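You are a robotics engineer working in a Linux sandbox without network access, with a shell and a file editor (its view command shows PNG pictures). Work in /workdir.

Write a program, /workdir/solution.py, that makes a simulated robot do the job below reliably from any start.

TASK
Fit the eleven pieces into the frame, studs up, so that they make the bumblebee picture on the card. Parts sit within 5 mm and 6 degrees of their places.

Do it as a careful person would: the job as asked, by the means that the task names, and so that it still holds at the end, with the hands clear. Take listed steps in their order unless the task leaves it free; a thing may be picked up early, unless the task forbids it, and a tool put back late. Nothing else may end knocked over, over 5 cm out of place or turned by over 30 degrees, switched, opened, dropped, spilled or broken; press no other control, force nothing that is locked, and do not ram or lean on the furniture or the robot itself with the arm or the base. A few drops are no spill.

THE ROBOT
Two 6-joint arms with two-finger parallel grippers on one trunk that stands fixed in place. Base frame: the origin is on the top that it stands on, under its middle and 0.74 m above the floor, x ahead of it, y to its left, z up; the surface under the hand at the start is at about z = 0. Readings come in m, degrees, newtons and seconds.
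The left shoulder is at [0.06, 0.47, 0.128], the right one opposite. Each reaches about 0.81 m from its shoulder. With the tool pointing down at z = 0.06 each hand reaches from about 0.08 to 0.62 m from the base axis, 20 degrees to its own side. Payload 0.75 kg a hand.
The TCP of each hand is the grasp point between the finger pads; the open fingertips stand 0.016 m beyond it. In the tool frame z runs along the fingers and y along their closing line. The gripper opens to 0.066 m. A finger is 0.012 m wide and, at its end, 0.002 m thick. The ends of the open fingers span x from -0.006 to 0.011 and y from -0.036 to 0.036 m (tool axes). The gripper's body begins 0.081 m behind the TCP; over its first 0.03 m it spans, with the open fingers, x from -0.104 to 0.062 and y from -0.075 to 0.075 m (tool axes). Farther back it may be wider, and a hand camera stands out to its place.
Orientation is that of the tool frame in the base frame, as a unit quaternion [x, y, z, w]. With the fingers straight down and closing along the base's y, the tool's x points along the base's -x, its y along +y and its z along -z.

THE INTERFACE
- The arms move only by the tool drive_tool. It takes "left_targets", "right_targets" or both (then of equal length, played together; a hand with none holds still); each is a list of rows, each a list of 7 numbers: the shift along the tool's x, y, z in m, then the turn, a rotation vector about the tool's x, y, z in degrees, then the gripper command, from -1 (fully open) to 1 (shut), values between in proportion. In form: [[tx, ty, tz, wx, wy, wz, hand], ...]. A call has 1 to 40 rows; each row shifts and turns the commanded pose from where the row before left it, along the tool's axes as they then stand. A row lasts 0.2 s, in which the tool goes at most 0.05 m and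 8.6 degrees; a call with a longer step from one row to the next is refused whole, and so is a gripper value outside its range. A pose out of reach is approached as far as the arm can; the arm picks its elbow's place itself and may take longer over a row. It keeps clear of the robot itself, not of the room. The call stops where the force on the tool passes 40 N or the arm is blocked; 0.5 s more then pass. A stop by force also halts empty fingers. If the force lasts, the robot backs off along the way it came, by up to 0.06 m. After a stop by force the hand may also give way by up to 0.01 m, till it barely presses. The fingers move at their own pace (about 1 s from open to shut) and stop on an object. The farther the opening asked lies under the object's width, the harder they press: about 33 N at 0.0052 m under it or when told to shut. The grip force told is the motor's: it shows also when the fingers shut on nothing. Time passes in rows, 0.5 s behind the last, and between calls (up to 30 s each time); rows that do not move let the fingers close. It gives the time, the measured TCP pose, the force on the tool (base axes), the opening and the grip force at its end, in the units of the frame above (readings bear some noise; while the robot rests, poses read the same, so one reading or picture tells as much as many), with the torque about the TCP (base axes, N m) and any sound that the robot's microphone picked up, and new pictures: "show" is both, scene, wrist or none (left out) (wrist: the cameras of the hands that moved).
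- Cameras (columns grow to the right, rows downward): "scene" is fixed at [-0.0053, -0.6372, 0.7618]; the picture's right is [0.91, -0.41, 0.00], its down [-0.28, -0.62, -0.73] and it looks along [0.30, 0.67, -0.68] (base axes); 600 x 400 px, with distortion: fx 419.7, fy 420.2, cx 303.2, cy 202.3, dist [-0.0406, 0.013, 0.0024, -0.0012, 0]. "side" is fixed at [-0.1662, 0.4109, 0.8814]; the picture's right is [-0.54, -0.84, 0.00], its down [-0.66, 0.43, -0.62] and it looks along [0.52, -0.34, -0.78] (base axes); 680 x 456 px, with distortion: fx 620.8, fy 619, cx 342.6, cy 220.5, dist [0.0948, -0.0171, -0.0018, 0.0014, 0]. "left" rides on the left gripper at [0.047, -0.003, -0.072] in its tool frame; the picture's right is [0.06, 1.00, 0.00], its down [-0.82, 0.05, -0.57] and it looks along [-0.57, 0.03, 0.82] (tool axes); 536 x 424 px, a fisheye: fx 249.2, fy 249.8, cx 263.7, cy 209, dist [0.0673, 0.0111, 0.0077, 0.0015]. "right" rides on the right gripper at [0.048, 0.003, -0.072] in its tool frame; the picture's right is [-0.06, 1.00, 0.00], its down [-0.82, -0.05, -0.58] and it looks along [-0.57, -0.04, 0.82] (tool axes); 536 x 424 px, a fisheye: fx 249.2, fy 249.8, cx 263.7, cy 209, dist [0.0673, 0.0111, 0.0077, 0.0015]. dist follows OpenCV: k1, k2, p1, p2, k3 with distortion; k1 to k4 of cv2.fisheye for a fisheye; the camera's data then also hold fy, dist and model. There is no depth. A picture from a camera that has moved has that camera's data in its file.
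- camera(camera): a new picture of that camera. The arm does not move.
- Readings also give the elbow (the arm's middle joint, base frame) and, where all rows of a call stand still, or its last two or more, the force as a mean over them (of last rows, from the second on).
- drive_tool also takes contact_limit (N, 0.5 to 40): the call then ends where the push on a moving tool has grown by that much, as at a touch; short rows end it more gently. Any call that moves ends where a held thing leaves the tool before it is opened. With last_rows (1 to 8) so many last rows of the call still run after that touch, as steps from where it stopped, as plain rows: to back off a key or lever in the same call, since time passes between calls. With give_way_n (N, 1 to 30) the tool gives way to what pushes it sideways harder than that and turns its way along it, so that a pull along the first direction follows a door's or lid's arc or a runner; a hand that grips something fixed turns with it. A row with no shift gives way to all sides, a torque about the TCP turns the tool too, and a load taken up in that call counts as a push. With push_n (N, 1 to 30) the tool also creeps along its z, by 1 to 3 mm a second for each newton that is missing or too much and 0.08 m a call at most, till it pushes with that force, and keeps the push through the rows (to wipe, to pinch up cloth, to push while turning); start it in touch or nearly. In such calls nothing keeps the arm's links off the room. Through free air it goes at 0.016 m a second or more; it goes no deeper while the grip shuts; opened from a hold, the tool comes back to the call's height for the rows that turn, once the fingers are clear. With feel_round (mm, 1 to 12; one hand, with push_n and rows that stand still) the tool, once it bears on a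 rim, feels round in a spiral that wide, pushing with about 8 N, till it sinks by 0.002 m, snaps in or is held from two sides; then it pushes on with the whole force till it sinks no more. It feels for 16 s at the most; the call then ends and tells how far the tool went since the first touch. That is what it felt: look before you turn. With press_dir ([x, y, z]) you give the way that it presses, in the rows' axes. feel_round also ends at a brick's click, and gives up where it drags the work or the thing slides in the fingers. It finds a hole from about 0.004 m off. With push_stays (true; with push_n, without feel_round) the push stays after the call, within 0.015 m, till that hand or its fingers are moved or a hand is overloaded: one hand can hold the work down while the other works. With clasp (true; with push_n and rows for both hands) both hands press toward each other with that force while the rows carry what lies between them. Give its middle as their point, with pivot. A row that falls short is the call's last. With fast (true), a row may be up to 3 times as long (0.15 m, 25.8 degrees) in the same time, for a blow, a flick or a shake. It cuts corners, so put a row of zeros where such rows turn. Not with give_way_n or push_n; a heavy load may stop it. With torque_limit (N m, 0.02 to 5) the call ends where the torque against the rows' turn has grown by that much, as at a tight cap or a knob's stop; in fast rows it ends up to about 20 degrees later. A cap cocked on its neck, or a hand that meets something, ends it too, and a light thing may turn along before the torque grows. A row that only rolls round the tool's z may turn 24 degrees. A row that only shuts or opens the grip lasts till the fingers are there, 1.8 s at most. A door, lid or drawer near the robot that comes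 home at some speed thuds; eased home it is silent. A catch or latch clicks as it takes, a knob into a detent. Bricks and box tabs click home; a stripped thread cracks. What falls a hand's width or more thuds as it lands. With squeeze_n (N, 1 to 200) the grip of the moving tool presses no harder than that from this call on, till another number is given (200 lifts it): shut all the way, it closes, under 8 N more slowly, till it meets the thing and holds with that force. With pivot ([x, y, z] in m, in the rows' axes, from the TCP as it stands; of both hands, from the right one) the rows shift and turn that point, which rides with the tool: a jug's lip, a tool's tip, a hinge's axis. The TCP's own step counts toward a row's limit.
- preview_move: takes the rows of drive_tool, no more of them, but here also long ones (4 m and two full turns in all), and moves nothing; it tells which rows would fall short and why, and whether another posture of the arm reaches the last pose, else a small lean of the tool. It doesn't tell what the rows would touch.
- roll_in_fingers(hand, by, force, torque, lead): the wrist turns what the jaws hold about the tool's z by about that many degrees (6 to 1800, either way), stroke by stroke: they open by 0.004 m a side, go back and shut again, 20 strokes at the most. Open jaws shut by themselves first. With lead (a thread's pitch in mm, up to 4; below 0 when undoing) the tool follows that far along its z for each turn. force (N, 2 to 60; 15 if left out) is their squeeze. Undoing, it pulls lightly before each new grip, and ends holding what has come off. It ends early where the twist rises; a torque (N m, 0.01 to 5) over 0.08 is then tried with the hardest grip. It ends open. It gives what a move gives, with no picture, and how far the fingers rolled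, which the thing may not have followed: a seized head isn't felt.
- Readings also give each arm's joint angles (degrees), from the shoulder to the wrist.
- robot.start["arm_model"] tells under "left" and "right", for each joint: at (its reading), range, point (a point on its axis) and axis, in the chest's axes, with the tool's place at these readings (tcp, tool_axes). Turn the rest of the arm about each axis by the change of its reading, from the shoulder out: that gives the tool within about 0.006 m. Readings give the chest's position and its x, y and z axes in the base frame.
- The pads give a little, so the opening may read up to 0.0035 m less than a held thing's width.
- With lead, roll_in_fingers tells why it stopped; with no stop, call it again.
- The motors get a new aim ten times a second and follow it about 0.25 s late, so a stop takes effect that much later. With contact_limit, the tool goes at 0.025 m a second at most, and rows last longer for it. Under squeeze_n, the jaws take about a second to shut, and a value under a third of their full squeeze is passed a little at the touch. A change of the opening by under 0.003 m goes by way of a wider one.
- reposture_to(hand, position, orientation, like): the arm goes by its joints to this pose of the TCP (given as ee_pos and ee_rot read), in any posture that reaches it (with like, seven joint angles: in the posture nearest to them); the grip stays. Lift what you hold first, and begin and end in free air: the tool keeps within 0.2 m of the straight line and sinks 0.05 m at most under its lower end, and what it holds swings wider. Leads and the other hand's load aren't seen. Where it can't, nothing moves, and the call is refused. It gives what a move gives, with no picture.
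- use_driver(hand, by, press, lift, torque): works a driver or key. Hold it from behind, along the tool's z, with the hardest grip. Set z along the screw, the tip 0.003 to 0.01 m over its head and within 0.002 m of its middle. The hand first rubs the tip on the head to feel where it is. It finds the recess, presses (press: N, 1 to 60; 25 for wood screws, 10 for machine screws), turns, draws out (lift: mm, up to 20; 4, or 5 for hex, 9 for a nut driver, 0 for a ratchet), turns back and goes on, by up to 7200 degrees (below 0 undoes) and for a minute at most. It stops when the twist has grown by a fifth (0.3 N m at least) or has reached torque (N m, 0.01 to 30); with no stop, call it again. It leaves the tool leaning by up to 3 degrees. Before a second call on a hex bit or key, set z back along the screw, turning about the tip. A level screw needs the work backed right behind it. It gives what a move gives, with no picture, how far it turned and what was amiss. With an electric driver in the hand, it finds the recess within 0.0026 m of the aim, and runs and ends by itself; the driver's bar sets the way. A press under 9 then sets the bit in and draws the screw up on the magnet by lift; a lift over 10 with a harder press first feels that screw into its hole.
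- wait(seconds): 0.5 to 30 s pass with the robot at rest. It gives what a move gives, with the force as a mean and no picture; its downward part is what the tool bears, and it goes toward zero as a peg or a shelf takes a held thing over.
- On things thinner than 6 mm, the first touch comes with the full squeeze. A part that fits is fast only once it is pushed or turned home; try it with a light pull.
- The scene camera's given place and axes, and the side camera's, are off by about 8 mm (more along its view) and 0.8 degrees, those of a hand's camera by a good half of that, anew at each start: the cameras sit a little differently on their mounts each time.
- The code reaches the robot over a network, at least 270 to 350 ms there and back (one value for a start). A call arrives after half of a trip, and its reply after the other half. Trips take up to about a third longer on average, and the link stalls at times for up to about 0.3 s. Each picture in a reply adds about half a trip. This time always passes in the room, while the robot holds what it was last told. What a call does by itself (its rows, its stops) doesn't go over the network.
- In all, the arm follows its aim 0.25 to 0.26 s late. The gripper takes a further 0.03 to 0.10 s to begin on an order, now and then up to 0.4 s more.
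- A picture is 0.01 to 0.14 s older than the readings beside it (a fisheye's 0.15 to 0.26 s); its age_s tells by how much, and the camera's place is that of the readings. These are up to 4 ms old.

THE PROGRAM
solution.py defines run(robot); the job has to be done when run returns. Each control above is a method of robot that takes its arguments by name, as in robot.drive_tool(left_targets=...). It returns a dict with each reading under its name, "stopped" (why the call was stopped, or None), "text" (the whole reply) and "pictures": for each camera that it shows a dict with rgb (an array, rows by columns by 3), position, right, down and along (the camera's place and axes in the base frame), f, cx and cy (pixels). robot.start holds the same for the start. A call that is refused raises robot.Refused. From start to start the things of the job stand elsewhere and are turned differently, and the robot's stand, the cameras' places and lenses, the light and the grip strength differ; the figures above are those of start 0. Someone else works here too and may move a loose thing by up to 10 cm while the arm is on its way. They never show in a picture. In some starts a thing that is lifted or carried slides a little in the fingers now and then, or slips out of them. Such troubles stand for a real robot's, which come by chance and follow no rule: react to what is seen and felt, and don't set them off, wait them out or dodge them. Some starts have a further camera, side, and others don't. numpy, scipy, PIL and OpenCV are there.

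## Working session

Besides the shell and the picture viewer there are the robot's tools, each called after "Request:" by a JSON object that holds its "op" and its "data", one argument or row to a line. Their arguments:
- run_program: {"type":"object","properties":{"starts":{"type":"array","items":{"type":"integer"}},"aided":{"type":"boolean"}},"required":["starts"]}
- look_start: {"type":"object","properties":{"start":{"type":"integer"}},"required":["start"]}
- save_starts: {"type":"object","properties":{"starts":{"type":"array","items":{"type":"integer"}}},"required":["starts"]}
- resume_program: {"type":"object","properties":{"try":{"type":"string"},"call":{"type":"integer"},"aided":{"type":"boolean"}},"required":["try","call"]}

Start 0 reads:
time: 0.0
left_ee_pos: [0.3054, 0.2865, 0.3047]
left_ee_rot: [0.001, 1.0, 0.003, -0.004]
left_contact_force: [0.1, 0.2, 0.4]
left_moment: [-0.03, -0.01, 0.01]
left_grip_width: 0.0659
left_gripper_force: 0.0
left_joint angles: [36.8, -8.0, 0.0, 84.3, 0.0, 104.4, 36.7]
left_elbow: [0.0735, 0.4594, 0.4352]
right_ee_pos: [0.2888, -0.0056, 0.2187]
right_ee_rot: [-0.002, 1.0, -0.007, -0.004]
right_contact_force: [0.4, 0.4, 0.2]
right_moment: [0.02, 0.01, 0.0]
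right_grip_width: 0.0661
right_gripper_force: 0.1
right_joint angles: [63.8, 39.7, 0.0, 31.3, 0.1, 110.0, 63.5]
right_elbow: [0.1641, -0.2582, 0.3208]
chest position: [-0.0, 0.0, 0.1282]
chest axes: [[1.0, 0.0, 0.0], [0.0, 1.0, 0.0], [0.0, 0.0, 1.0]]
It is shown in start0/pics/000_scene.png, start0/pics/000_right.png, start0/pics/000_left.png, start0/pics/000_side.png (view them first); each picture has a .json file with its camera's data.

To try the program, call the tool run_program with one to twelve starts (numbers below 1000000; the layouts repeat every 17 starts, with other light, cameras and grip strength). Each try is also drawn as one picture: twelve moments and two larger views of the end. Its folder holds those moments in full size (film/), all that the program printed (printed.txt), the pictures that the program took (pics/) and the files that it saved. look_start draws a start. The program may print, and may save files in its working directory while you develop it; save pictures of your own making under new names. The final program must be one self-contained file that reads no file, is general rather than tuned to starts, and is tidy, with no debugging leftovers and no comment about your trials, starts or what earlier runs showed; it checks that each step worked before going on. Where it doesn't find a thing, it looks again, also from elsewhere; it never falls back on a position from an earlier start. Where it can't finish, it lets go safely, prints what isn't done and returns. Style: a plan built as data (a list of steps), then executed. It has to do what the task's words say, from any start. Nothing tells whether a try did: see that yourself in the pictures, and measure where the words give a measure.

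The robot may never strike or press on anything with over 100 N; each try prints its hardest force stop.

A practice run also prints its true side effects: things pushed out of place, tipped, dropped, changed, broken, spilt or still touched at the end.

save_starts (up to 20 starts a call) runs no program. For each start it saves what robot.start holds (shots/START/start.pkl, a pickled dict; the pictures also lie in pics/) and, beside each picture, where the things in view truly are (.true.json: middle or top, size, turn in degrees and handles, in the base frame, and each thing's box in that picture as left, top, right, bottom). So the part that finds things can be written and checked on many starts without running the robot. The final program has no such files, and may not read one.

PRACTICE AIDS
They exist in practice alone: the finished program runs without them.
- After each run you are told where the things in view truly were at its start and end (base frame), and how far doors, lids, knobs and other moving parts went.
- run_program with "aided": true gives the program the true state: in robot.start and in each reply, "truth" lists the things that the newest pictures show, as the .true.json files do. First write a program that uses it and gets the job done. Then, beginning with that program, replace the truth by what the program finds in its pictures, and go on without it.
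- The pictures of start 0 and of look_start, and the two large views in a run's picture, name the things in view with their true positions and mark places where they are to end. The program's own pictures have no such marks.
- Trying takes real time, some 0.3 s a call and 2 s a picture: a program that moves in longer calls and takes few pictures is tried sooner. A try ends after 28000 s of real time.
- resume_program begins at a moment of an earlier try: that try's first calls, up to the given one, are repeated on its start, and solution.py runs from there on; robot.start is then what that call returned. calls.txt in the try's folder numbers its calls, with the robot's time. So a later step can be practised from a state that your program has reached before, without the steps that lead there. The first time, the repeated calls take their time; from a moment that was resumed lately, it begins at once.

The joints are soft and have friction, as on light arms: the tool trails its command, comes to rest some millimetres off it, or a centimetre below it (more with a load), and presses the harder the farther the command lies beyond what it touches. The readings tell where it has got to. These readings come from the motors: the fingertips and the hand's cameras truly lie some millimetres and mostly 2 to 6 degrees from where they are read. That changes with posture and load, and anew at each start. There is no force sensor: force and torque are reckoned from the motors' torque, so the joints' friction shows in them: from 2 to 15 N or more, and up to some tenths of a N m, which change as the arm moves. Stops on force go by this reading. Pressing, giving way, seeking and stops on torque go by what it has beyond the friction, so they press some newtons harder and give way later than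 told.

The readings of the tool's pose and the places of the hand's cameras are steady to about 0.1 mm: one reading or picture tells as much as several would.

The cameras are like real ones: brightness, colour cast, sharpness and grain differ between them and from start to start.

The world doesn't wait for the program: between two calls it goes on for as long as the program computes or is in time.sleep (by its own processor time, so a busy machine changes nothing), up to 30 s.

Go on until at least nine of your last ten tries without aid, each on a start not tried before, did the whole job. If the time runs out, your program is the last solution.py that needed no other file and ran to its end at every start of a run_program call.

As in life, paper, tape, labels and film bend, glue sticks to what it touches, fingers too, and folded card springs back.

```bash
cd /workdir; ls -laR . | head -50; for f in start0/pics/*.json; do echo $f; cat $f; echo; done; nproc; free -g; python3 -c "import cv2, scipy, numpy; print(cv2.__version__, scipy.__version__, numpy.__version__)"
```

```text
.:
total 16
drwxr-xr-x  4 agent agent 4096 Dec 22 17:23 .
drwxr-xr-x 22 root  root  4096 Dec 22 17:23 ..
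drwxr-xr-x  2 agent agent 4096 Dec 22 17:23 pics
drwxr-xr-x  3 agent agent 4096 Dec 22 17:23 start0

./pics:
total 8
drwxr-xr-x 2 agent agent 4096 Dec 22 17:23 .
drwxr-xr-x 4 agent agent 4096 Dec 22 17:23 ..

./start0:
total 12
drwxr-xr-x 3 agent agent 4096 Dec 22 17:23 .
drwxr-xr-x 4 agent agent 4096 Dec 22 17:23 ..
drwxr-xr-x 2 agent agent 4096 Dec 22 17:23 pics

./start0/pics:
total 1432
drwxr-xr-x 2 agent agent   4096 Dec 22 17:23 .
drwxr-xr-x 3 agent agent   4096 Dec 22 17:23 ..
-rw-r--r-- 1 agent agent    271 Jan  1  1970 000_left.json
-rw-r--r-- 1 agent agent 325330 Jan  1  1970 000_left.png
-rw-r--r-- 1 agent agent    275 Jan  1  1970 000_right.json
-rw-r--r-- 1 agent agent 311936 Jan  1  1970 000_right.png
-rw-r--r-- 1 agent agent    277 Jan  1  1970 000_scene.json
-rw-r--r-- 1 agent agent 351999 Jan  1  1970 000_scene.png
-rw-r--r-- 1 agent agent    279 Jan  1  1970 000_side.json
-rw-r--r-- 1 agent agent 443311 Jan  1  1970 000_side.png
start0/pics/000_left.json
{"position": [0.2593, 0.2836, 0.3763], "right": [-0.0584, 0.9983, 0.0095], "down": [0.8227, 0.0428, 0.567], "along": [0.5656, 0.0409, -0.8237], "f": 249.2, "cx": 263.7, "cy": 209.0, "fy": 249.8, "dist": [0.0673, 0.0111, 0.0077, 0.0015], "model": "fisheye", "age_s": 0.19}
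start0/pics/000_right.json
{"position": [0.2414, -0.0019, 0.2899], "right": [0.0555, 0.9983, -0.0146], "down": [0.822, -0.0374, 0.5682], "along": [0.5668, -0.0436, -0.8227], "f": 249.2, "cx": 263.7, "cy": 209.0, "fy": 249.8, "dist": [0.0673, 0.0111, 0.0077, 0.0015], "model": "fisheye", "age_s": 0.173}
start0/pics/000_scene.json
{"position": [-0.0053, -0.6372, 0.7618], "right": [0.9101, -0.4143, 0.0], "down": [-0.2823, -0.6201, -0.732], "along": [0.3033, 0.6662, -0.6813], "f": 419.7, "cx": 303.2, "cy": 202.3, "fy": 420.2, "dist": [-0.0406, 0.013, 0.0024, -0.0012, 0], "model": "radial", "age_s": 0.129}
start0/pics/000_side.json
{"position": [-0.1662, 0.4109, 0.8814], "right": [-0.5435, -0.8394, 0.0], "down": [-0.6579, 0.4259, -0.6211], "along": [0.5213, -0.3375, -0.7838], "f": 620.8, "cx": 342.6, "cy": 220.5, "fy": 619.0, "dist": [0.0948, -0.0171, -0.0018, 0.0014, 0], "model": "radial", "age_s": 0.106}
2
               total        used        free      shared  buff/cache   available
Mem:               3           0           3           0           0           3
Swap:              0           0           0
4.12.0 1.16.1 2.3.5
```

View /workdir/start0/pics/000_scene.png

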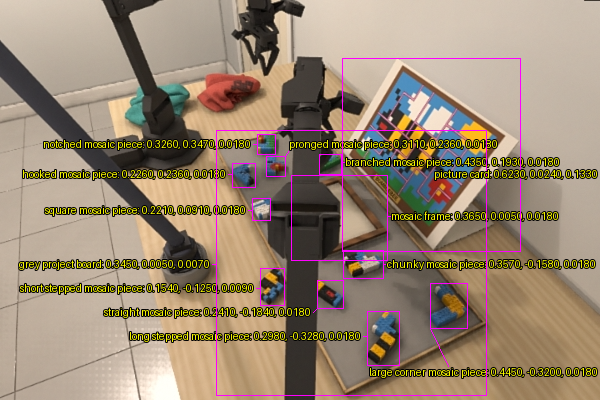

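View /workdir/start0/pics/000_right.png

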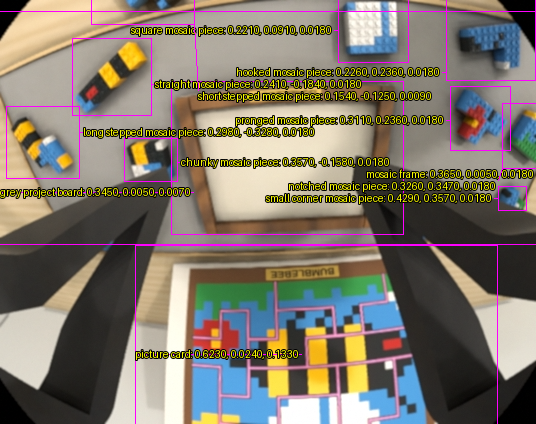

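View /workdir/start0/pics/000_left.png

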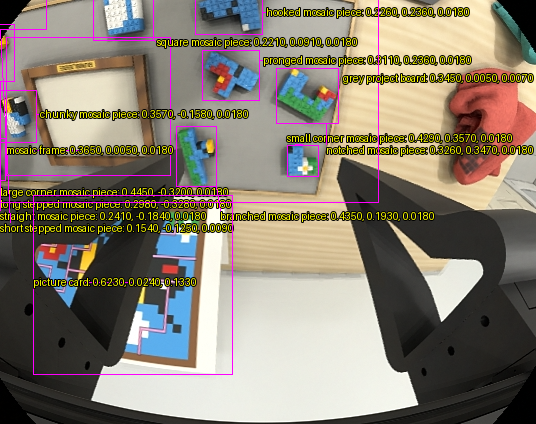

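View /workdir/start0/pics/000_side.png

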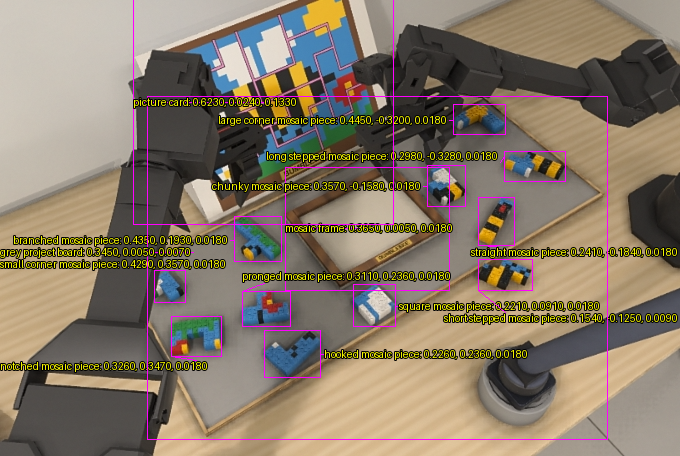

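Request:
{"op": "save_starts", "data": {
  "starts": [0,1,2,3,4,5,6,7,8,9,10,11,12,13,14,15,16]
}}

```text
shots/0: start.pkl, pics/000_scene.true.json, pics/000_right.true.json, pics/000_left.true.json, pics/000_side.true.json
shots/1: start.pkl, pics/000_scene.true.json, pics/000_right.true.json, pics/000_left.true.json, pics/000_side.true.json
shots/2: start.pkl, pics/000_scene.true.json, pics/000_right.true.json, pics/000_left.true.json, pics/000_side.true.json
shots/3: start.pkl, pics/000_scene.true.json, pics/000_right.true.json, pics/000_left.true.json, pics/000_side.true.json
shots/4: start.pkl, pics/000_scene.true.json, pics/000_right.true.json, pics/000_left.true.json, pics/000_side.true.json
shots/5: start.pkl, pics/000_scene.true.json, pics/000_right.true.json, pics/000_left.true.json, pics/000_side.true.json
shots/6: start.pkl, pics/000_scene.true.json, pics/000_right.true.json, pics/000_left.true.json, pics/000_side.true.json
shots/7: start.pkl, pics/000_scene.true.json, pics/000_right.true.json, pics/000_left.true.json, pics/000_side.true.json
shots/8: start.pkl, pics/000_scene.true.json, pics/000_right.true.json, pics/000_left.true.json, pics/000_side.true.json
shots/9: start.pkl, pics/000_scene.true.json, pics/000_right.true.json, pics/000_left.true.json, pics/000_side.true.json
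shots/10: start.pkl, pics/000_scene.true.json, pics/000_right.true.json, pics/000_left.true.json, pics/000_side.true.json
shots/11: start.pkl, pics/000_scene.true.json, pics/000_right.true.json, pics/000_left.true.json, pics/000_side.true.json
shots/12: start.pkl, pics/000_scene.true.json, pics/000_right.true.json, pics/000_left.true.json, pics/000_side.true.json
shots/13: start.pkl, pics/000_scene.true.json, pics/000_right.true.json, pics/000_left.true.json, pics/000_side.true.json
shots/14: start.pkl, pics/000_scene.true.json, pics/000_right.true.json, pics/000_left.true.json, pics/000_side.true.json
shots/15: start.pkl, pics/000_scene.true.json, pics/000_right.true.json, pics/000_left.true.json, pics/000_side.true.json
shots/16: start.pkl, pics/000_scene.true.json, pics/000_right.true.json, pics/000_left.true.json, pics/000_side.true.json
```

Request:
{"op": "look_start", "data": {
  "start": 1
}}

```text
time: 0.0
left_ee_pos: [0.3137, 0.4502, 0.3282]
left_ee_rot: [0.0, 1.0, 0.001, -0.006]
left_contact_force: [0.9, 0.0, -0.1]
left_moment: [0.02, 0.02, -0.02]
left_grip_width: 0.0662
left_gripper_force: 0.1
left_joint angles: [4.5, -16.4, 0.0, 87.8, -0.1, 109.3, 4.5]
left_elbow: [0.0336, 0.4717, 0.429]
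right_ee_pos: [0.3954, -0.4706, 0.2031]
right_ee_rot: [0.0, 1.0, -0.001, -0.007]
right_contact_force: [0.1, -0.4, -0.2]
right_moment: [0.01, 0.01, -0.02]
right_grip_width: 0.0659
right_gripper_force: 0.0
right_joint angles: [-0.1, -3.8, 0.0, 99.2, -0.1, 85.4, -0.1]
right_elbow: [0.0983, -0.4696, 0.4314]
chest position: [-0.0001, 0.0, 0.1281]
chest axes: [[1.0, 0.0, 0.0], [0.0, 1.0, 0.0], [0.0, 0.0, 1.0]]
pictures: runs/002_start1/pics/000_scene.png, runs/002_start1/pics/000_right.png, runs/002_start1/pics/000_left.png, runs/002_start1/pics/000_side.png
```

```bash
cd /workdir; ls -R shots/0 runs; python3 -c "
import json
d=json.load(open('shots/0/pics/000_side.true.json'))
print(json.dumps(d,indent=0)[:200])
for t in (d if isinstance(d,list) else d.items()): print(t)
"
python3 -c "
import pickle,numpy as np
d=pickle.load(open('shots/0/start.pkl','rb'))
for k,v in d.items():
    if k=='pictures':
        for c,p in v.items(): print(c,{a:(b.shape if a=='rgb' else b) for a,b in p.items()})
    else: print(k,repr(v))
"
```

```text
runs:
002_start1

runs/002_start1:
pics

runs/002_start1/pics:
000_left.json
000_left.png
000_right.json
000_right.png
000_scene.json
000_scene.png
000_side.json
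000_side.png

shots/0:
pics
start.pkl

shots/0/pics:
000_left.json
000_left.png
000_left.true.json
000_right.json
000_right.png
000_right.true.json
000_scene.json
000_scene.png
000_scene.true.json
000_side.json
000_side.png
000_side.true.json
{
"time_s": 0.0,
"things": [
{
"name": "mosaic frame",
"centre": [
0.365,
0.005,
0.018
],
"size": [
0.225,
0.177,
0.017
],
"yaw": -90.0,
"tilt": 0,
"foot_top_z": [
0.009,
0.026
],
"box": [
285,
167,
4
('time_s', 0.0)
('things', [{'name': 'mosaic frame', 'centre': [0.365, 0.005, 0.018], 'size': [0.225, 0.177, 0.017], 'yaw': -90.0, 'tilt': 0, 'foot_top_z': [0.009, 0.026], 'box': [285, 167, 449, 290]}, {'name': 'hooked mosaic piece', 'centre': [0.226, 0.236, 0.018], 'size': [0.047, 0.071, 0.018], 'yaw': 14.0, 'tilt': 0, 'foot_top_z': [0.009, 0.027], 'box': [264, 330, 320, 377]}, {'name': 'chunky mosaic piece', 'centre': [0.357, -0.158, 0.018], 'size': [0.047, 0.071, 0.018], 'yaw': -91.0, 'tilt': 0, 'foot_top_z': [0.009, 0.027], 'box': [427, 165, 465, 206]}, {'name': 'square mosaic piece', 'centre': [0.221, 0.091, 0.018], 'size': [0.047, 0.047, 0.018], 'yaw': -86.0, 'tilt': 0, 'foot_top_z': [0.009, 0.027], 'box': [353, 284, 395, 326]}, {'name': 'large corner mosaic piece', 'centre': [0.445, -0.32, 0.018], 'size': [0.071, 0.071, 0.018], 'yaw': -90.0, 'tilt': 0, 'foot_top_z': [0.009, 0.027], 'box': [453, 104, 505, 134]}, {'name': 'long stepped mosaic piece', 'centre': [0.298, -0.328, 0.018], 'size': [0.095, 0.047, 0.018], 'yaw': 23.0, 'tilt': 0, 'foot_top_z': [0.009, 0.027], 'box': [504, 151, 565, 181]}, {'name': 'pronged mosaic piece', 'centre': [0.311, 0.236, 0.018], 'size': [0.047, 0.071, 0.018], 'yaw': -25.0, 'tilt': 0, 'foot_top_z': [0.009, 0.027], 'box': [242, 291, 290, 326]}, {'name': 'straight mosaic piece', 'centre': [0.241, -0.184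, 0.018], 'size': [0.095, 0.023, 0.018], 'yaw': 115.0, 'tilt': 0, 'foot_top_z': [0.009, 0.027], 'box': [478, 197, 514, 245]}, {'name': 'short stepped mosaic piece', 'centre': [0.154, -0.125, 0.009], 'size': [0.071, 0.047, 0.018], 'yaw': 27.0, 'tilt': 0, 'foot_top_z': [0.0, 0.018], 'box': [478, 259, 532, 290]}, {'name': 'small corner mosaic piece', 'centre': [0.429, 0.357, 0.018], 'size': [0.047, 0.047, 0.018], 'yaw': -172.0, 'tilt': 0, 'foot_top_z': [0.009, 0.027], 'box': [154, 270, 185, 302]}, {'name': 'branched mosaic piece', 'centre': [0.435, 0.193, 0.018], 'size': [0.095, 0.047, 0.018], 'yaw': 11.0, 'tilt': 0, 'foot_top_z': [0.009, 0.027], 'box': [234, 216, 281, 261]}, {'name': 'notched mosaic piece', 'centre': [0.326, 0.347, 0.018], 'size': [0.071, 0.047, 0.018], 'yaw': 66.0, 'tilt': 0, 'foot_top_z': [0.009, 0.027], 'box': [171, 316, 221, 356]}, {'name': 'grey project board', 'centre': [0.345, 0.005, 0.007], 'size': [0.79, 0.32, 0.013], 'yaw': -90.0, 'tilt': 0, 'foot_top_z': [0.0, 0.013], 'box': [147, 96, 607, 439]}, {'name': 'picture card', 'centre': [0.623, 0.024, 0.133], 'size': [0.42, 0.193, 0.265], 'yaw': -89.0, 'tilt': 0, 'foot_top_z': [0.0, 0.265], 'box': [133, -20, 393, 224]}])
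stopped None
text 'time: 0.0\nleft_ee_pos: [0.3054, 0.2865, 0.3047]\nleft_ee_rot: [0.001, 1.0, 0.003, -0.004]\nleft_contact_force: [0.1, 0.2, 0.4]\nleft_moment: [-0.03, -0.01, 0.01]\nleft_grip_width: 0.0659\nleft_gripper_force: 0.0\nleft_joint angles: [36.8, -8.0, 0.0, 84.3, 0.0, 104.4, 36.7]\nleft_elbow: [0.0735, 0.4594, 0.4352]\nright_ee_pos: [0.2888, -0.0056, 0.2187]\nright_ee_rot: [-0.002, 1.0, -0.007, -0.004]\nright_contact_force: [0.4, 0.4, 0.2]\nright_moment: [0.02, 0.01, 0.0]\nright_grip_width: 0.0661\nright_gripper_force: 0.1\nright_joint angles: [63.8, 39.7, 0.0, 31.3, 0.1, 110.0, 63.5]\nright_elbow: [0.1641, -0.2582, 0.3208]\nchest position: [-0.0, 0.0, 0.1282]\nchest axes: [[1.0, 0.0, 0.0], [0.0, 1.0, 0.0], [0.0, 0.0, 1.0]]'
time 0.0
left_ee_pos [0.3054, 0.2865, 0.3047]
left_ee_rot [0.001, 1.0, 0.003, -0.004]
left_contact_force [0.1, 0.2, 0.4]
left_moment [-0.03, -0.01, 0.01]
left_grip_width 0.0659
left_gripper_force 0.0
left_joint angles [36.8, -8.0, 0.0, 84.3, 0.0, 104.4, 36.7]
left_elbow [0.0735, 0.4594, 0.4352]
right_ee_pos [0.2888, -0.0056, 0.2187]
right_ee_rot [-0.002, 1.0, -0.007, -0.004]
right_contact_force [0.4, 0.4, 0.2]
right_moment [0.02, 0.01, 0.0]
right_grip_width 0.0661
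right_gripper_force 0.1
right_joint angles [63.8, 39.7, 0.0, 31.3, 0.1, 110.0, 63.5]
right_elbow [0.1641, -0.2582, 0.3208]
chest position [-0.0, 0.0, 0.1282]
chest axes [[1.0, 0.0, 0.0], [0.0, 1.0, 0.0], [0.0, 0.0, 1.0]]
scene {'position': array([-0.0053, -0.6372,  0.7618]), 'right': array([ 0.9101, -0.4143,  0.    ]), 'down': array([-0.2823, -0.6201, -0.732 ]), 'along': array([ 0.3033,  0.6662, -0.6813]), 'f': 419.7, 'cx': 303.2, 'cy': 202.3, 'fy': 420.2, 'dist': array([-0.0406,  0.013 ,  0.0024, -0.0012,  0.    ]), 'model': 'radial', 'age_s': 0.129, 'rgb': (400, 600, 3)}
right {'position': array([ 0.2414, -0.0019,  0.2899]), 'right': array([ 0.0555,  0.9983, -0.0146]), 'down': array([ 0.822 , -0.0374,  0.5682]), 'along': array([ 0.5668, -0.0436, -0.8227]), 'f': 249.2, 'cx': 263.7, 'cy': 209.0, 'fy': 249.8, 'dist': array([0.0673, 0.0111, 0.0077, 0.0015]), 'model': 'fisheye', 'age_s': 0.173, 'rgb': (424, 536, 3)}
left {'position': array([0.2593, 0.2836, 0.3763]), 'right': array([-0.0584,  0.9983,  0.0095]), 'down': array([0.8227, 0.0428, 0.567 ]), 'along': array([ 0.5656,  0.0409, -0.8237]), 'f': 249.2, 'cx': 263.7, 'cy': 209.0, 'fy': 249.8, 'dist': array([0.0673, 0.0111, 0.0077, 0.0015]), 'model': 'fisheye', 'age_s': 0.19, 'rgb': (424, 536, 3)}
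side {'position': array([-0.1662,  0.4109,  0.8814]), 'right': array([-0.5435, -0.8394,  0.    ]), 'down': array([-0.6579,  0.4259, -0.6211]), 'along': array([ 0.5213, -0.3375, -0.7838]), 'f': 620.8, 'cx': 342.6, 'cy': 220.5, 'fy': 619.0, 'dist': array([ 0.0948, -0.0171, -0.0018,  0.0014,  0.    ]), 'model': 'radial', 'age_s': 0.106, 'rgb': (456, 680, 3)}
arm_model {'left': {'at': [36.8, -7.99, 0.0, 84.34, -0.01, 104.37, 36.65], 'range': [[-175.0, 175.0], [-104.0, 70.0], [0.0, 0.0], [2.0, 178.0], [-175.0, 175.0], [-105.0, 126.0], [-175.0, 175.0]], 'point': [[0.06, 0.47, -0.048], [0.06, 0.47, 0.0], [0.06, 0.47, 0.0], [0.0738, 0.4597, 0.3054], [0.2294, 0.3432, 0.3526], [0.3072, 0.285, 0.3762], [0.3062, 0.2858, 0.2715]], 'axis': [[0.0, 0.0, -1.0], [0.599, 0.8007, 0.0], [0.0, 0.0, 0.0], [0.599, 0.8007, 0.0], [-0.7781, 0.5821, -0.236], [0.599, 0.8008, 0.0002], [0.0099, -0.0077, 0.9999]], 'slides': [False, False, False, False, False, False, False], 'tcp': [0.3053, 0.2866, 0.1765], 'tool_axes': [[-1.0, 0.0016, 0.0091], [0.0017, 1.0, 0.0077], [-0.0091, 0.0077, -0.9999]]}, 'right': {'at': [63.76, 39.7, 0.0, 31.3, 0.1, 109.99, 63.54], 'range': [[-175.0, 175.0], [-104.0, 70.0], [0.0, 0.0], [2.0, 178.0], [-175.0, 175.0], [-105.0, 126.0], [-175.0, 175.0]], 'point': [[0.06, -0.47, -0.048], [0.06, -0.47, 0.0], [0.06, -0.47, 0.0], [0.165, -0.257, 0.1928], [0.2486, -0.0874, 0.2579], [0.2904, -0.0026, 0.2905], [0.2894, -0.0042, 0.1858]], 'axis': [[0.0, 0.0, 1.0], [-0.897, 0.4421, 0.0], [0.0, 0.0, 0.0], [-0.897, 0.4421, 0.0], [0.418, 0.8481, 0.3256], [-0.8972, 0.4416, 0.0016], [-0.0091, -0.0148, -0.9998]], 'slides': [False, False, False, False, False, False, False], 'tcp': [0.2887, -0.0056, 0.0908], 'tool_axes': [[-1.0, -0.0036, 0.0083], [-0.0037, 0.9999, -0.0148], [-0.0083, -0.0148, -0.9999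]]}}
```

View /workdir/runs/002_start1/pics/000_side.png

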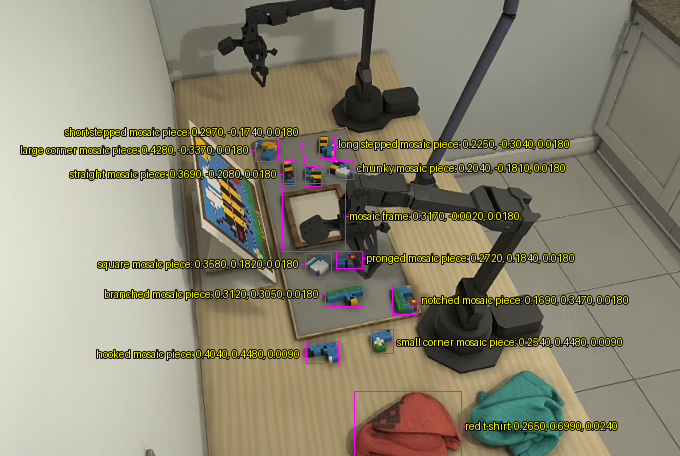

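```bash
cd /workdir; cat > tab.py <<'E'
import json,glob,pickle
for s in range(17):
    th={}
    for f in glob.glob(f'shots/{s}/pics/*.true.json'):
        for t in json.load(open(f))['things']: th[t['name']]=t
    d=pickle.load(open(f'shots/{s}/start.pkl','rb'))
    print('START',s,d['left_ee_pos'],d['right_ee_pos'],list(d['pictures']), d['arm_model']['left']['point'][1], d['arm_model']['right']['point'][1],d['chest position'])
    for n in sorted(th):
        t=th[n]; print('   ',n.replace(' mosaic piece',''),t['centre'],t['size'] if 'piece' not in n or s==0 else '',t['yaw'],t['tilt'] or '', [k for k in t if k not in('name','centre','size','yaw','tilt','foot_top_z','box')] or '')
E
python3 tab.py
```

```text
START 0 [0.3054, 0.2865, 0.3047] [0.2888, -0.0056, 0.2187] ['scene', 'right', 'left', 'side'] [0.06, 0.47, 0.0] [0.06, -0.47, 0.0] [-0.0, 0.0, 0.1282]
    branched [0.435, 0.193, 0.018] [0.095, 0.047, 0.018] 11.0  
    chunky [0.357, -0.158, 0.018] [0.047, 0.071, 0.018] -91.0  
    grey project board [0.345, 0.005, 0.007] [0.79, 0.32, 0.013] -90.0  
    hooked [0.226, 0.236, 0.018] [0.047, 0.071, 0.018] 14.0  
    large corner [0.445, -0.32, 0.018] [0.071, 0.071, 0.018] -90.0  
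    long stepped [0.298, -0.328, 0.018] [0.095, 0.047, 0.018] 23.0  
    mosaic frame [0.365, 0.005, 0.018] [0.225, 0.177, 0.017] -90.0  
    notched [0.326, 0.347, 0.018] [0.071, 0.047, 0.018] 66.0  
    picture card [0.623, 0.024, 0.133] [0.42, 0.193, 0.265] -89.0  
    pronged [0.311, 0.236, 0.018] [0.047, 0.071, 0.018] -25.0  
    short stepped [0.154, -0.125, 0.009] [0.071, 0.047, 0.018] 27.0  
    small corner [0.429, 0.357, 0.018] [0.047, 0.047, 0.018] -172.0  
    square [0.221, 0.091, 0.018] [0.047, 0.047, 0.018] -86.0  
    straight [0.241, -0.184, 0.018] [0.095, 0.023, 0.018] 115.0  
START 1 [0.3137, 0.4502, 0.3282] [0.3954, -0.4706, 0.2031] ['scene', 'right', 'left', 'side'] [0.06, 0.47, 0.0] [0.06, -0.47, 0.0] [-0.0001, 0.0, 0.1281]
    branched [0.312, 0.305, 0.018]  2.0  
    chunky [0.204, -0.181, 0.018]  49.0  
    hooked [0.404, 0.448, 0.009]  86.0  
    large corner [0.428, -0.337, 0.018]  146.0  
    long stepped [0.225, -0.304, 0.018]  75.0  
    mosaic frame [0.317, -0.002, 0.018] [0.225, 0.177, 0.017] -90.0  
    notched [0.169, 0.347, 0.018]  87.0  
    pronged [0.272, 0.184, 0.018]  -105.0  Traceback (most recent call last):
  File "/workdir/tab.py", line 9, in <module>
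    t=th[n]; print('   ',n.replace(' mosaic piece',''),t['centre'],t['size'] if 'piece' not in n or s==0 else '',t['yaw'],t['tilt'] or '', [k for k in t if k not in('name','centre','size','yaw','tilt','foot_top_z','box')] or '')
                                                                   ~^^^^^^^^
KeyError: 'size'
```

```bash
cd /workdir; mkdir -p view; python3 -c "
import cv2,numpy as np
ims=[cv2.imread(f'shots/{s}/pics/000_scene.png') for s in range(12)]
ims=[cv2.resize(i,(600,400)) for i in ims]
cv2.imwrite('view/a.png',np.vstack([np.hstack(ims[i*3:i*3+3]) for i in range(4)]))
"
```

```text
(no output)
```

View /workdir/view/a.png

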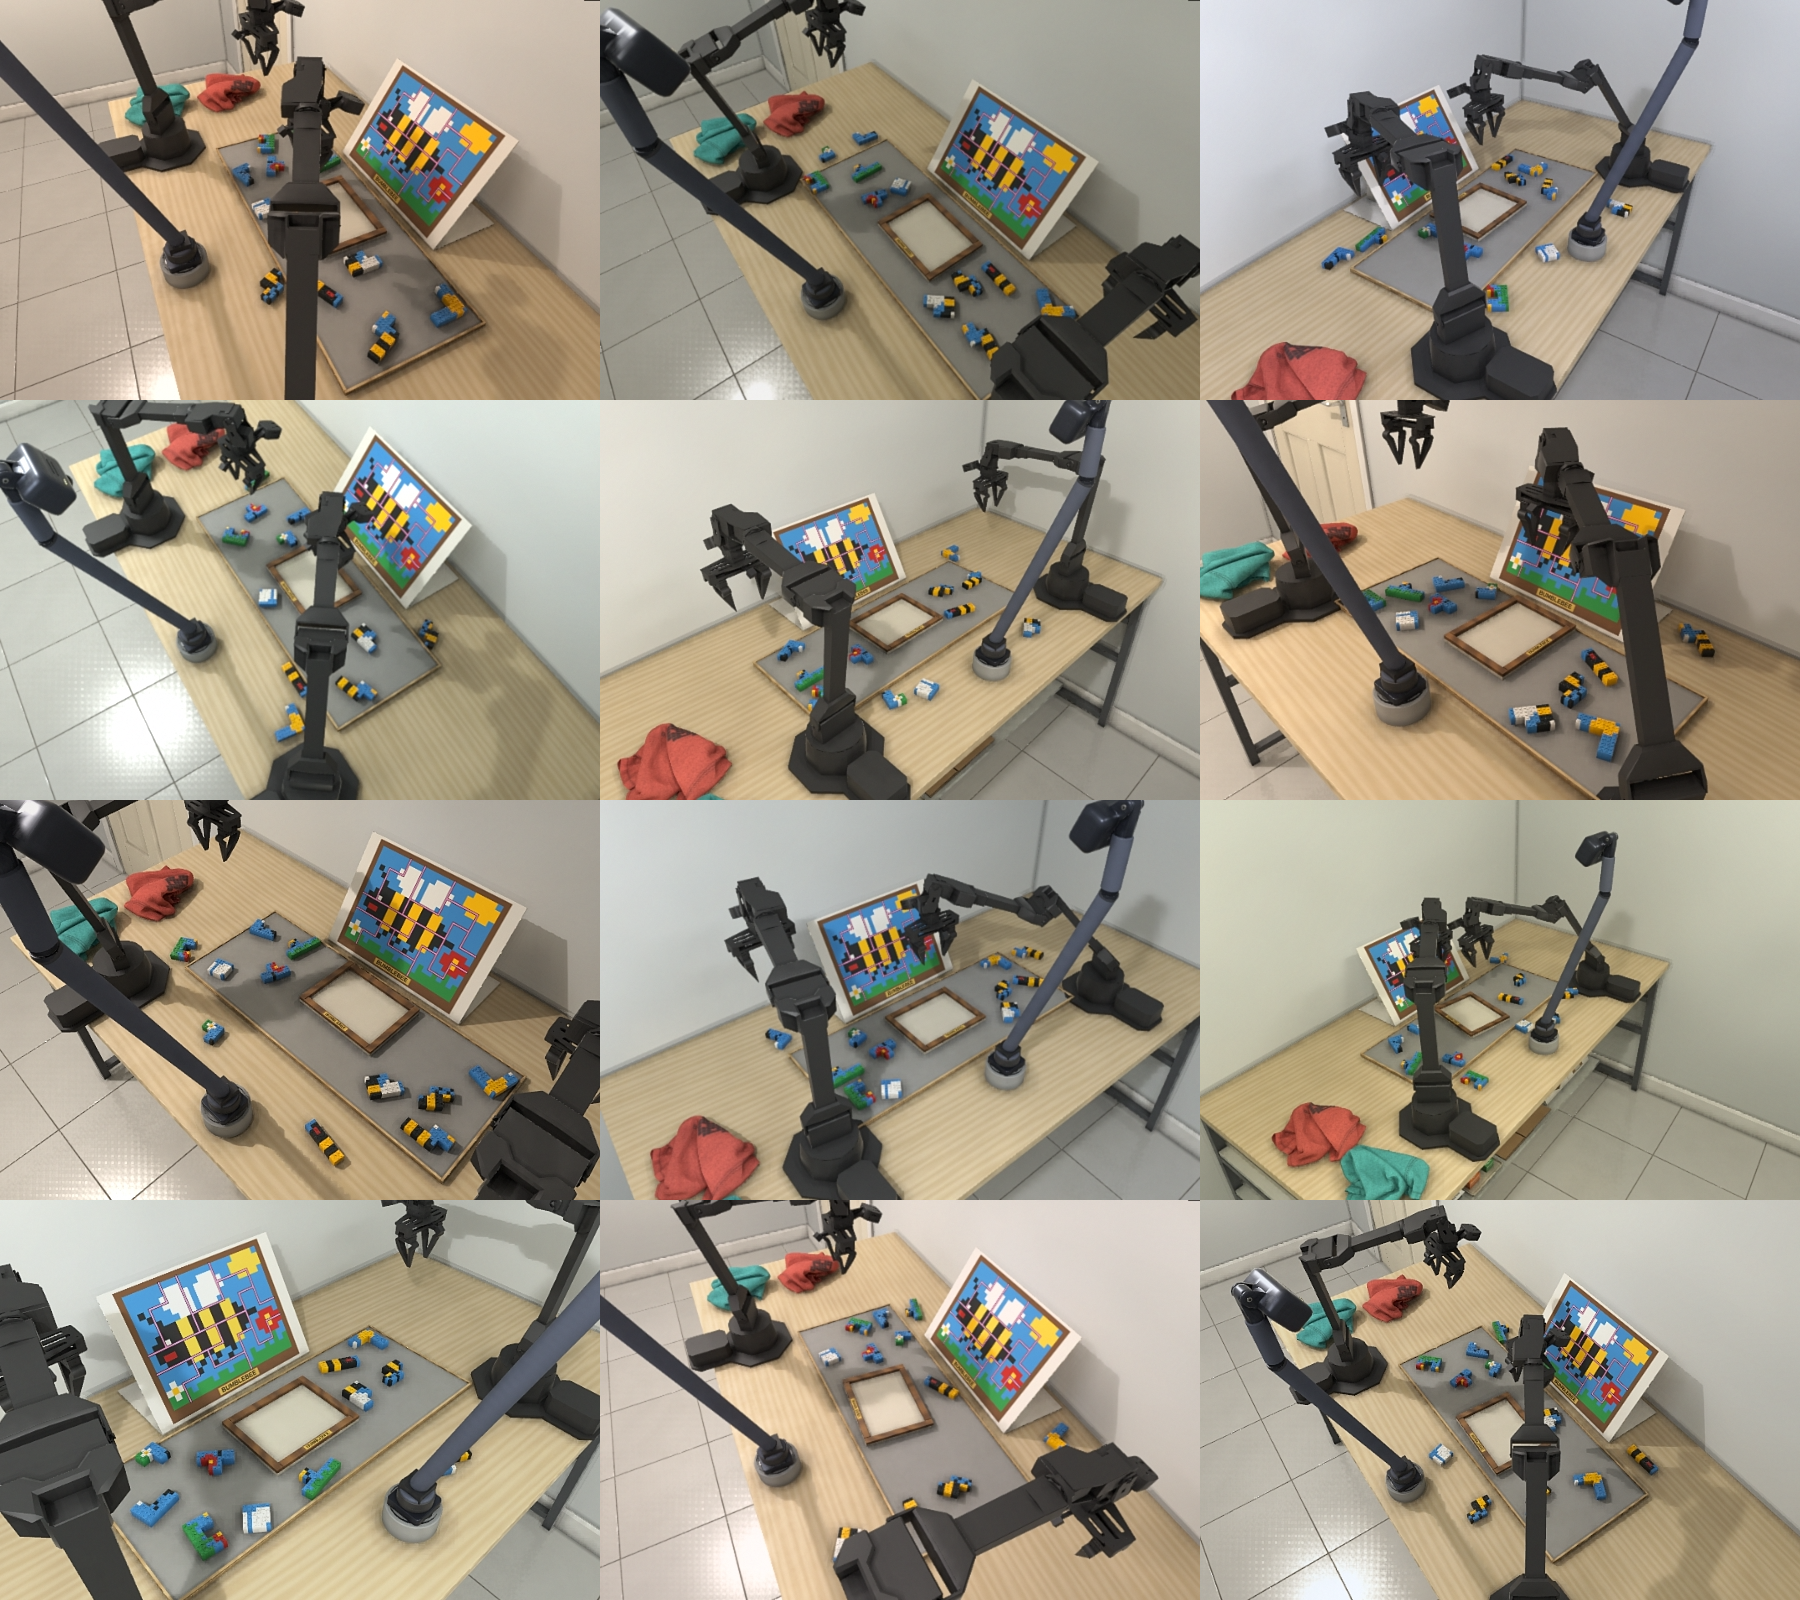

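```bash
cd /workdir; cat > tab.py <<'E'
import json,glob,pickle
for s in range(17):
    th={}
    for f in glob.glob(f'shots/{s}/pics/*.true.json'):
        for t in json.load(open(f))['things']: th[t['name']]=t
    d=pickle.load(open(f'shots/{s}/start.pkl','rb'))
    print('START',s,d['left_ee_pos'],d['right_ee_pos'],len(d['pictures']), d['arm_model']['left']['point'][1], d['arm_model']['right']['point'][1],d['chest position'])
    o=[]
    for n in sorted(th):
        t=th[n]
        if 'centre' not in t: continue
        c=t['centre']
        o.append('%s %d,%d,%d/%s'%(n.replace(' mosaic piece','').replace('grey project ','').replace('picture ','').replace('mosaic ','').replace(' stepped','').replace(' corner',''),c[0]*1e3,c[1]*1e3,c[2]*1e3,int(t.get('yaw',0))))
    print('   ','; '.join(o))
E
python3 tab.py
```

```text
START 0 [0.3054, 0.2865, 0.3047] [0.2888, -0.0056, 0.2187] 4 [0.06, 0.47, 0.0] [0.06, -0.47, 0.0] [-0.0, 0.0, 0.1282]
    branched 435,193,18/11; chunky 357,-158,18/-91; board 345,5,7/-90; hooked 226,236,18/14; large 445,-320,18/-90; long 298,-328,18/23; frame 365,5,18/-90; notched 326,347,18/66; card 623,24,133/-89; pronged 311,236,18/-25; short 154,-125,9/27; small 429,357,18/-172; square 221,91,18/-86; straight 241,-184,18/115
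START 1 [0.3137, 0.4502, 0.3282] [0.3954, -0.4706, 0.2031] 4 [0.06, 0.47, 0.0] [0.06, -0.47, 0.0] [-0.0001, 0.0, 0.1281]
    branched 312,305,18/2; chunky 204,-181,18/49; hooked 404,448,9/86; large 428,-337,18/146; long 225,-304,18/75; frame 317,-2,18/-90; notched 169,347,18/87; pronged 272,184,18/-105; red t-shirt 265,699,24/0; short 297,-174,18/76; small 254,448,9/-179; square 358,182,18/123; straight 369,-208,18/-92
START 2 [0.4276, 0.3203, 0.221] [0.3498, -0.0466, 0.2196] 4 [0.06, 0.47, 0.0] [0.06, -0.47, 0.0] [-0.0002, 0.0001, 0.128]
    branched 487,281,9/96; chunky -1,-223,9/-89; board 295,5,7/-90; hooked 507,389,9/-168; large 325,-289,18/87; long 213,-197,18/107; frame 330,17,18/85; notched 92,289,9/-55; card 580,5,133/-90; pronged 246,198,18/98; short 336,-193,18/-38; small 376,181,18/175; square 75,78,9/-128; straight 426,-264,18/87
START 3 [0.2871, 0.2068, 0.2786] [0.3459, -0.0701, 0.2187] 4 [0.06, 0.47, 0.0] [0.06, -0.47, 0.0] [0.0002, -0.0002, 0.1279]
    branched 417,443,9/20; chunky 385,-227,18/-169; board 345,5,7/-90; hooked 452,214,18/-89; large 90,-306,9/-98; long 281,-326,18/-74; frame 365,5,18/-90; notched 252,258,18/-47; card 630,5,133/-90; pronged 345,317,18/98; short 535,-301,9/-149; small 374,164,18/-94; square 227,20,18/148; straight 167,-223,9/91
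START 4 [0.3529, 0.4744, 0.2783] [0.3958, -0.4699, 0.2034] 4 [0.06, 0.47, 0.0] [0.06, -0.47, 0.0] [0.0001, 0.0001, 0.128]
    branched 295,375,18/-90; chunky 20,-217,9/34; hooked 412,354,18/-152; large 475,-393,9/0; long 305,-285,18/-93; frame 315,55,18/-90; notched 211,403,18/-46; pronged 269,234,18/86; red t-shirt 265,749,24/0; short 332,-164,18/26; small 93,267,9/-19; square 58,187,9/106; straight 217,-121,18/-108
START 5 [0.3156, 0.3415, 0.3139] [0.3509, -0.0417, 0.2195] 4 [0.06, 0.47, 0.0] [0.06, -0.47, 0.0] [-0.0, -0.0001, 0.1279]
    branched 231,296,18/-65; chunky 124,-202,18/53; board 240,-1,7/-91; hooked 327,254,18/62; large 167,-303,18/-68; long 543,-301,9/43; frame 281,-4,18/-1; notched 142,326,18/89; card 530,5,133/-90; pronged 244,189,18/179; short 231,-208,18/0; small 364,155,18/126; square 155,194,18/-126; straight 318,-206,18/-114
START 6 [0.3272, 0.3815, 0.3003] [0.3955, -0.47, 0.2034] 4 [0.06, 0.47, 0.0] [0.06, -0.47, 0.0] [0.0, 0.0, 0.1279]
    branched 448,235,18/-9; chunky 268,-189,18/-125; hooked 424,349,18/19; large 449,-342,18/164; long 242,-318,18/-90; frame 400,-7,18/-92; notched 227,452,9/-150; pronged 333,217,18/70; red t-shirt 315,699,24/0; short 319,-285,18/127; small 103,186,9/-166; square 243,318,18/-74; straight 91,-182,9/-100
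START 7 [0.3812, 0.4085, 0.3008] [0.2893, -0.0003, 0.2187] 4 [0.06, 0.47, 0.0] [0.06, -0.47, 0.0] [-0.0, -0.0, 0.128]
    branched 245,325,18/-90; chunky 149,-179,18/54; board 245,5,7/-90; hooked 479,397,9/119; large 345,-320,18/-90; long 333,-459,9/17; frame 265,5,18/-90; notched 162,332,18/177; card 521,1,133/-89; pronged 245,195,18/-180; red t-shirt 215,699,24/0; short 236,-239,18/-81; small 339,230,18/107; square 129,261,18/-123; straight 217,-332,18/-142
START 8 [0.2804, 0.2161, 0.3055] [0.2881, -0.0194, 0.22] 4 [0.06, 0.47, 0.0] [0.06, -0.47, 0.0] [0.0, 0.0, 0.1279]
    branched 280,342,18/-67; chunky 47,-141,9/40; board 295,5,7/-90; hooked 383,295,18/-114; large 489,-416,9/118; long 100,-328,9/-136; frame 304,10,18/167; notched 73,281,9/5; card 580,5,133/-90; pronged 180,242,18/-80; short 299,-297,18/-94; small 400,190,18/0; square 108,-45,9/-6; straight 243,-156,18/11
START 9 [0.3882, 0.4089, 0.2585] [0.3955, -0.4695, 0.2035] 4 [0.06, 0.47, 0.0] [0.06, -0.47, 0.0] [-0.0, -0.0003, 0.1281]
    branched 173,66,18/-78; chunky 271,-161,18/91; hooked 317,325,18/15; large 395,-320,18/-90; long 29,-157,9/64; frame 315,5,18/-90; notched 204,296,18/174; pronged 326,188,18/143; red t-shirt 265,699,24/0; short 277,-275,18/-91; small 420,270,18/-167; square 174,208,18/-126; straight 382,-205,18/64
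START 10 [0.319, 0.3528, 0.2658] [0.3955, -0.4696, 0.2034] 4 [0.06, 0.47, 0.0] [0.06, -0.47, 0.0] [0.0001, -0.0, 0.1281]
    branched 556,389,9/74; chunky 73,-250,9/149; board 345,55,7/-90; hooked 450,380,18/0; large 655,-242,9/106; long 240,-265,18/-90; frame 307,61,18/-96; notched 363,378,18/133; pronged 345,245,18/180; short 338,-235,18/138; small 461,267,18/-23; square 235,289,18/-85; straight 463,42,18/-63
START 11 [0.3553, 0.3554, 0.3] [0.3513, -0.0368, 0.2193] 4 [0.06, 0.47, 0.0] [0.06, -0.47, 0.0] [-0.0001, 0.0001, 0.128]
    branched 544,334,9/-110; chunky 444,-58,18/158; board 345,5,7/-90; hooked 425,299,18/43; large 388,-286,18/-28; long 251,-245,18/-173; frame 303,-9,18/-93; notched 264,339,18/135; card 630,5,133/-90; pronged 317,218,18/-78; red t-shirt 315,699,24/0; short 118,-170,9/-5; small 414,208,18/-148; square 122,27,9/15; straight 568,-302,9/90
START 12 [0.3712, 0.4299, 0.3106] [0.3956, -0.4706, 0.2031] 4 [0.06, 0.47, 0.0] [0.06, -0.47, 0.0] [-0.0001, -0.0001, 0.1278]
    branched 329,347,18/89; chunky 114,-158,9/54; hooked 431,314,18/174; large 417,-288,18/-77; long 257,-199,18/101; frame 338,38,18/7; notched 94,323,9/91; pronged 361,217,18/20; red t-shirt 315,699,24/0; short 330,-206,18/-87; small 533,362,9/-78; square 248,208,18/-113; straight 319,-318,18/-45
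START 13 [0.2872, 0.3879, 0.265] [0.2892, 0.0031, 0.2198] 4 [0.06, 0.47, 0.0] [0.06, -0.47, 0.0] [0.0001, 0.0001, 0.128]
    branched 360,285,18/-5; chunky 90,-158,9/34; board 345,5,7/-90; hooked 414,180,18/6; large 462,-484,9/94; long 430,-303,18/134; frame 328,-6,18/82; notched 232,300,18/-61; card 624,5,133/-89; pronged 266,187,18/-60; red t-shirt 315,699,24/0; short 312,-336,18/140; small 519,428,9/-80; square 107,220,9/147; straight 249,-205,18/-152
START 14 [0.3012, 0.2899, 0.2833] [0.3952, -0.4702, 0.2033] 4 [0.06, 0.47, 0.0] [0.06, -0.47, 0.0] [0.0, -0.0, 0.1281]
    branched 241,250,18/-171; chunky 126,-186,9/-153; board 345,5,7/-90; hooked 506,461,9/123; large 386,-311,18/-124; long 599,-340,9/-133; frame 404,34,18/-88; notched 240,330,18/90; pronged 351,332,18/-11; short 241,-325,18/8; small 248,82,18/179; square 454,350,18/62; straight 452,-129,18/-151
START 15 [0.2762, 0.2213, 0.3187] [0.3517, -0.0312, 0.22] 4 [0.06, 0.47, 0.0] [0.06, -0.47, 0.0] [-0.0, 0.0, 0.128]
    branched 306,340,18/-55; chunky 149,58,9/-1; board 345,5,7/-90; hooked 436,263,18/3; large 582,-348,9/160; long 250,-338,18/112; frame 375,21,18/94; notched 244,208,18/4; card 630,5,133/-90; pronged 345,195,18/180; short 354,-227,18/-89; small 525,284,9/-140; square 219,54,18/-179; straight 441,-238,18/164
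START 16 [0.3125, 0.2783, 0.2944] [0.2889, -0.0126, 0.2197] 4 [0.06, 0.47, 0.0] [0.06, -0.47, 0.0] [-0.0001, 0.0001, 0.1278]
    branched 323,342,18/5; chunky 344,-308,18/-72; board 345,5,7/-90; hooked 462,276,18/93; large 267,-204,18/85; long 119,-145,9/79; frame 370,-34,18/6; notched 133,318,9/178; card 622,19,133/-90; pronged 83,183,9/-18; short 666,-244,9/0; small 419,194,18/-3; square 223,309,18/-102; straight 422,-210,18/33
```

```bash
cd /workdir
cat > solution.py <<'E'
import numpy as np, pickle, os, sys, time
from scipy.spatial.transform import Rotation as Rot

def down(yaw, pitch=0):
    return Rot.from_euler('z', yaw, degrees=True) * Rot.from_euler('y', 180+pitch, degrees=True)

class Arm:
    def __init__(s, robot, side):
        s.robot, s.side = robot, side
        s.read(robot.start); s.cp, s.cr = s.p.copy(), s.r; s.g=-1
    def read(s, r):
        s.last=r; s.p=np.array(r[s.side+'_ee_pos']); s.r=Rot.from_quat(r[s.side+'_ee_rot'])
    def go(s, p, r, step=0.03, hold=1, **kw):
        p=np.array(p,float)
        rv=(s.cr.inv()*r).as_rotvec()
        n=int(max(1,np.ceil(np.linalg.norm(p-s.cp)/step),np.ceil(np.degrees(np.linalg.norm(rv))/8)))
        rows=[];cur=s.cr
        for i in range(n):
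            rows.append([*map(float,cur.inv().apply((p-s.cp)/n)),*map(float,np.degrees(rv/n)),s.g]); cur=cur*Rot.from_rotvec(rv/n)
        rows+=[[0]*6+[s.g]]*hold
        out=s.robot.drive_tool(**{s.side+'_targets':rows},**kw)
        s.cp,s.cr=p,r; s.read(out)
        print(s.side,'t %.1f'%out['time'],'err',np.round((s.p-p)*1e3,1),np.round((s.r*r.inv()).as_rotvec(degrees=True),2),out[s.side+'_contact_force'],out['stopped'])
        return out

def run(robot):
    print(os.getcwd(), sys.version, [a for a in dir(robot) if a[0]!='_'])
    R=Arm(robot,'right'); L=Arm(robot,'left')
    log=[]
    def snap(a):
        o=robot.camera(camera=a.side); log.append(o); return o
    o=R.go([0.40,0.02,0.2],down(0,-25)); print(o['text']); print(snap(R)['text'])
    R.go([0.47,0.02,0.17],down(0,-25)); snap(R)
    R.go([0.47,-0.07,0.17],down(0,-25)); snap(R)
    R.go([0.47,0.10,0.17],down(0,-25)); snap(R)
    R.go([0.36,0.0,0.12],down(0)); snap(R)
    R.go([0.36,0.0,0.06],down(0)); snap(R)
    R.go([0.357,-0.158,0.06],down(0)); snap(R)
    R.go([0.357,-0.158,0.06],down(0)); snap(R)
    for i in range(6):
        R.go([0.357,-0.158+0.001*(i+1),0.06],down(0))
    R.go([0.445,-0.32,0.06],down(0)); snap(R)
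    R.go([0.298,-0.328,0.06],down(0)); snap(R)
    R.go([0.241,-0.184,0.06],down(0)); snap(R)
    R.go([0.154,-0.125,0.06],down(0)); snap(R)
    R.go([0.3,-0.3,0.2],down(0)); snap(R)
    for p in [(0.429,0.357),(0.326,0.347),(0.435,0.193),(0.311,0.236),(0.226,0.236),(0.221,0.091)]:
        L.go([*p,0.06],down(0)); snap(L)
    pickle.dump(log,open('log.pkl','wb'))
E
```

```text
(no output)
```

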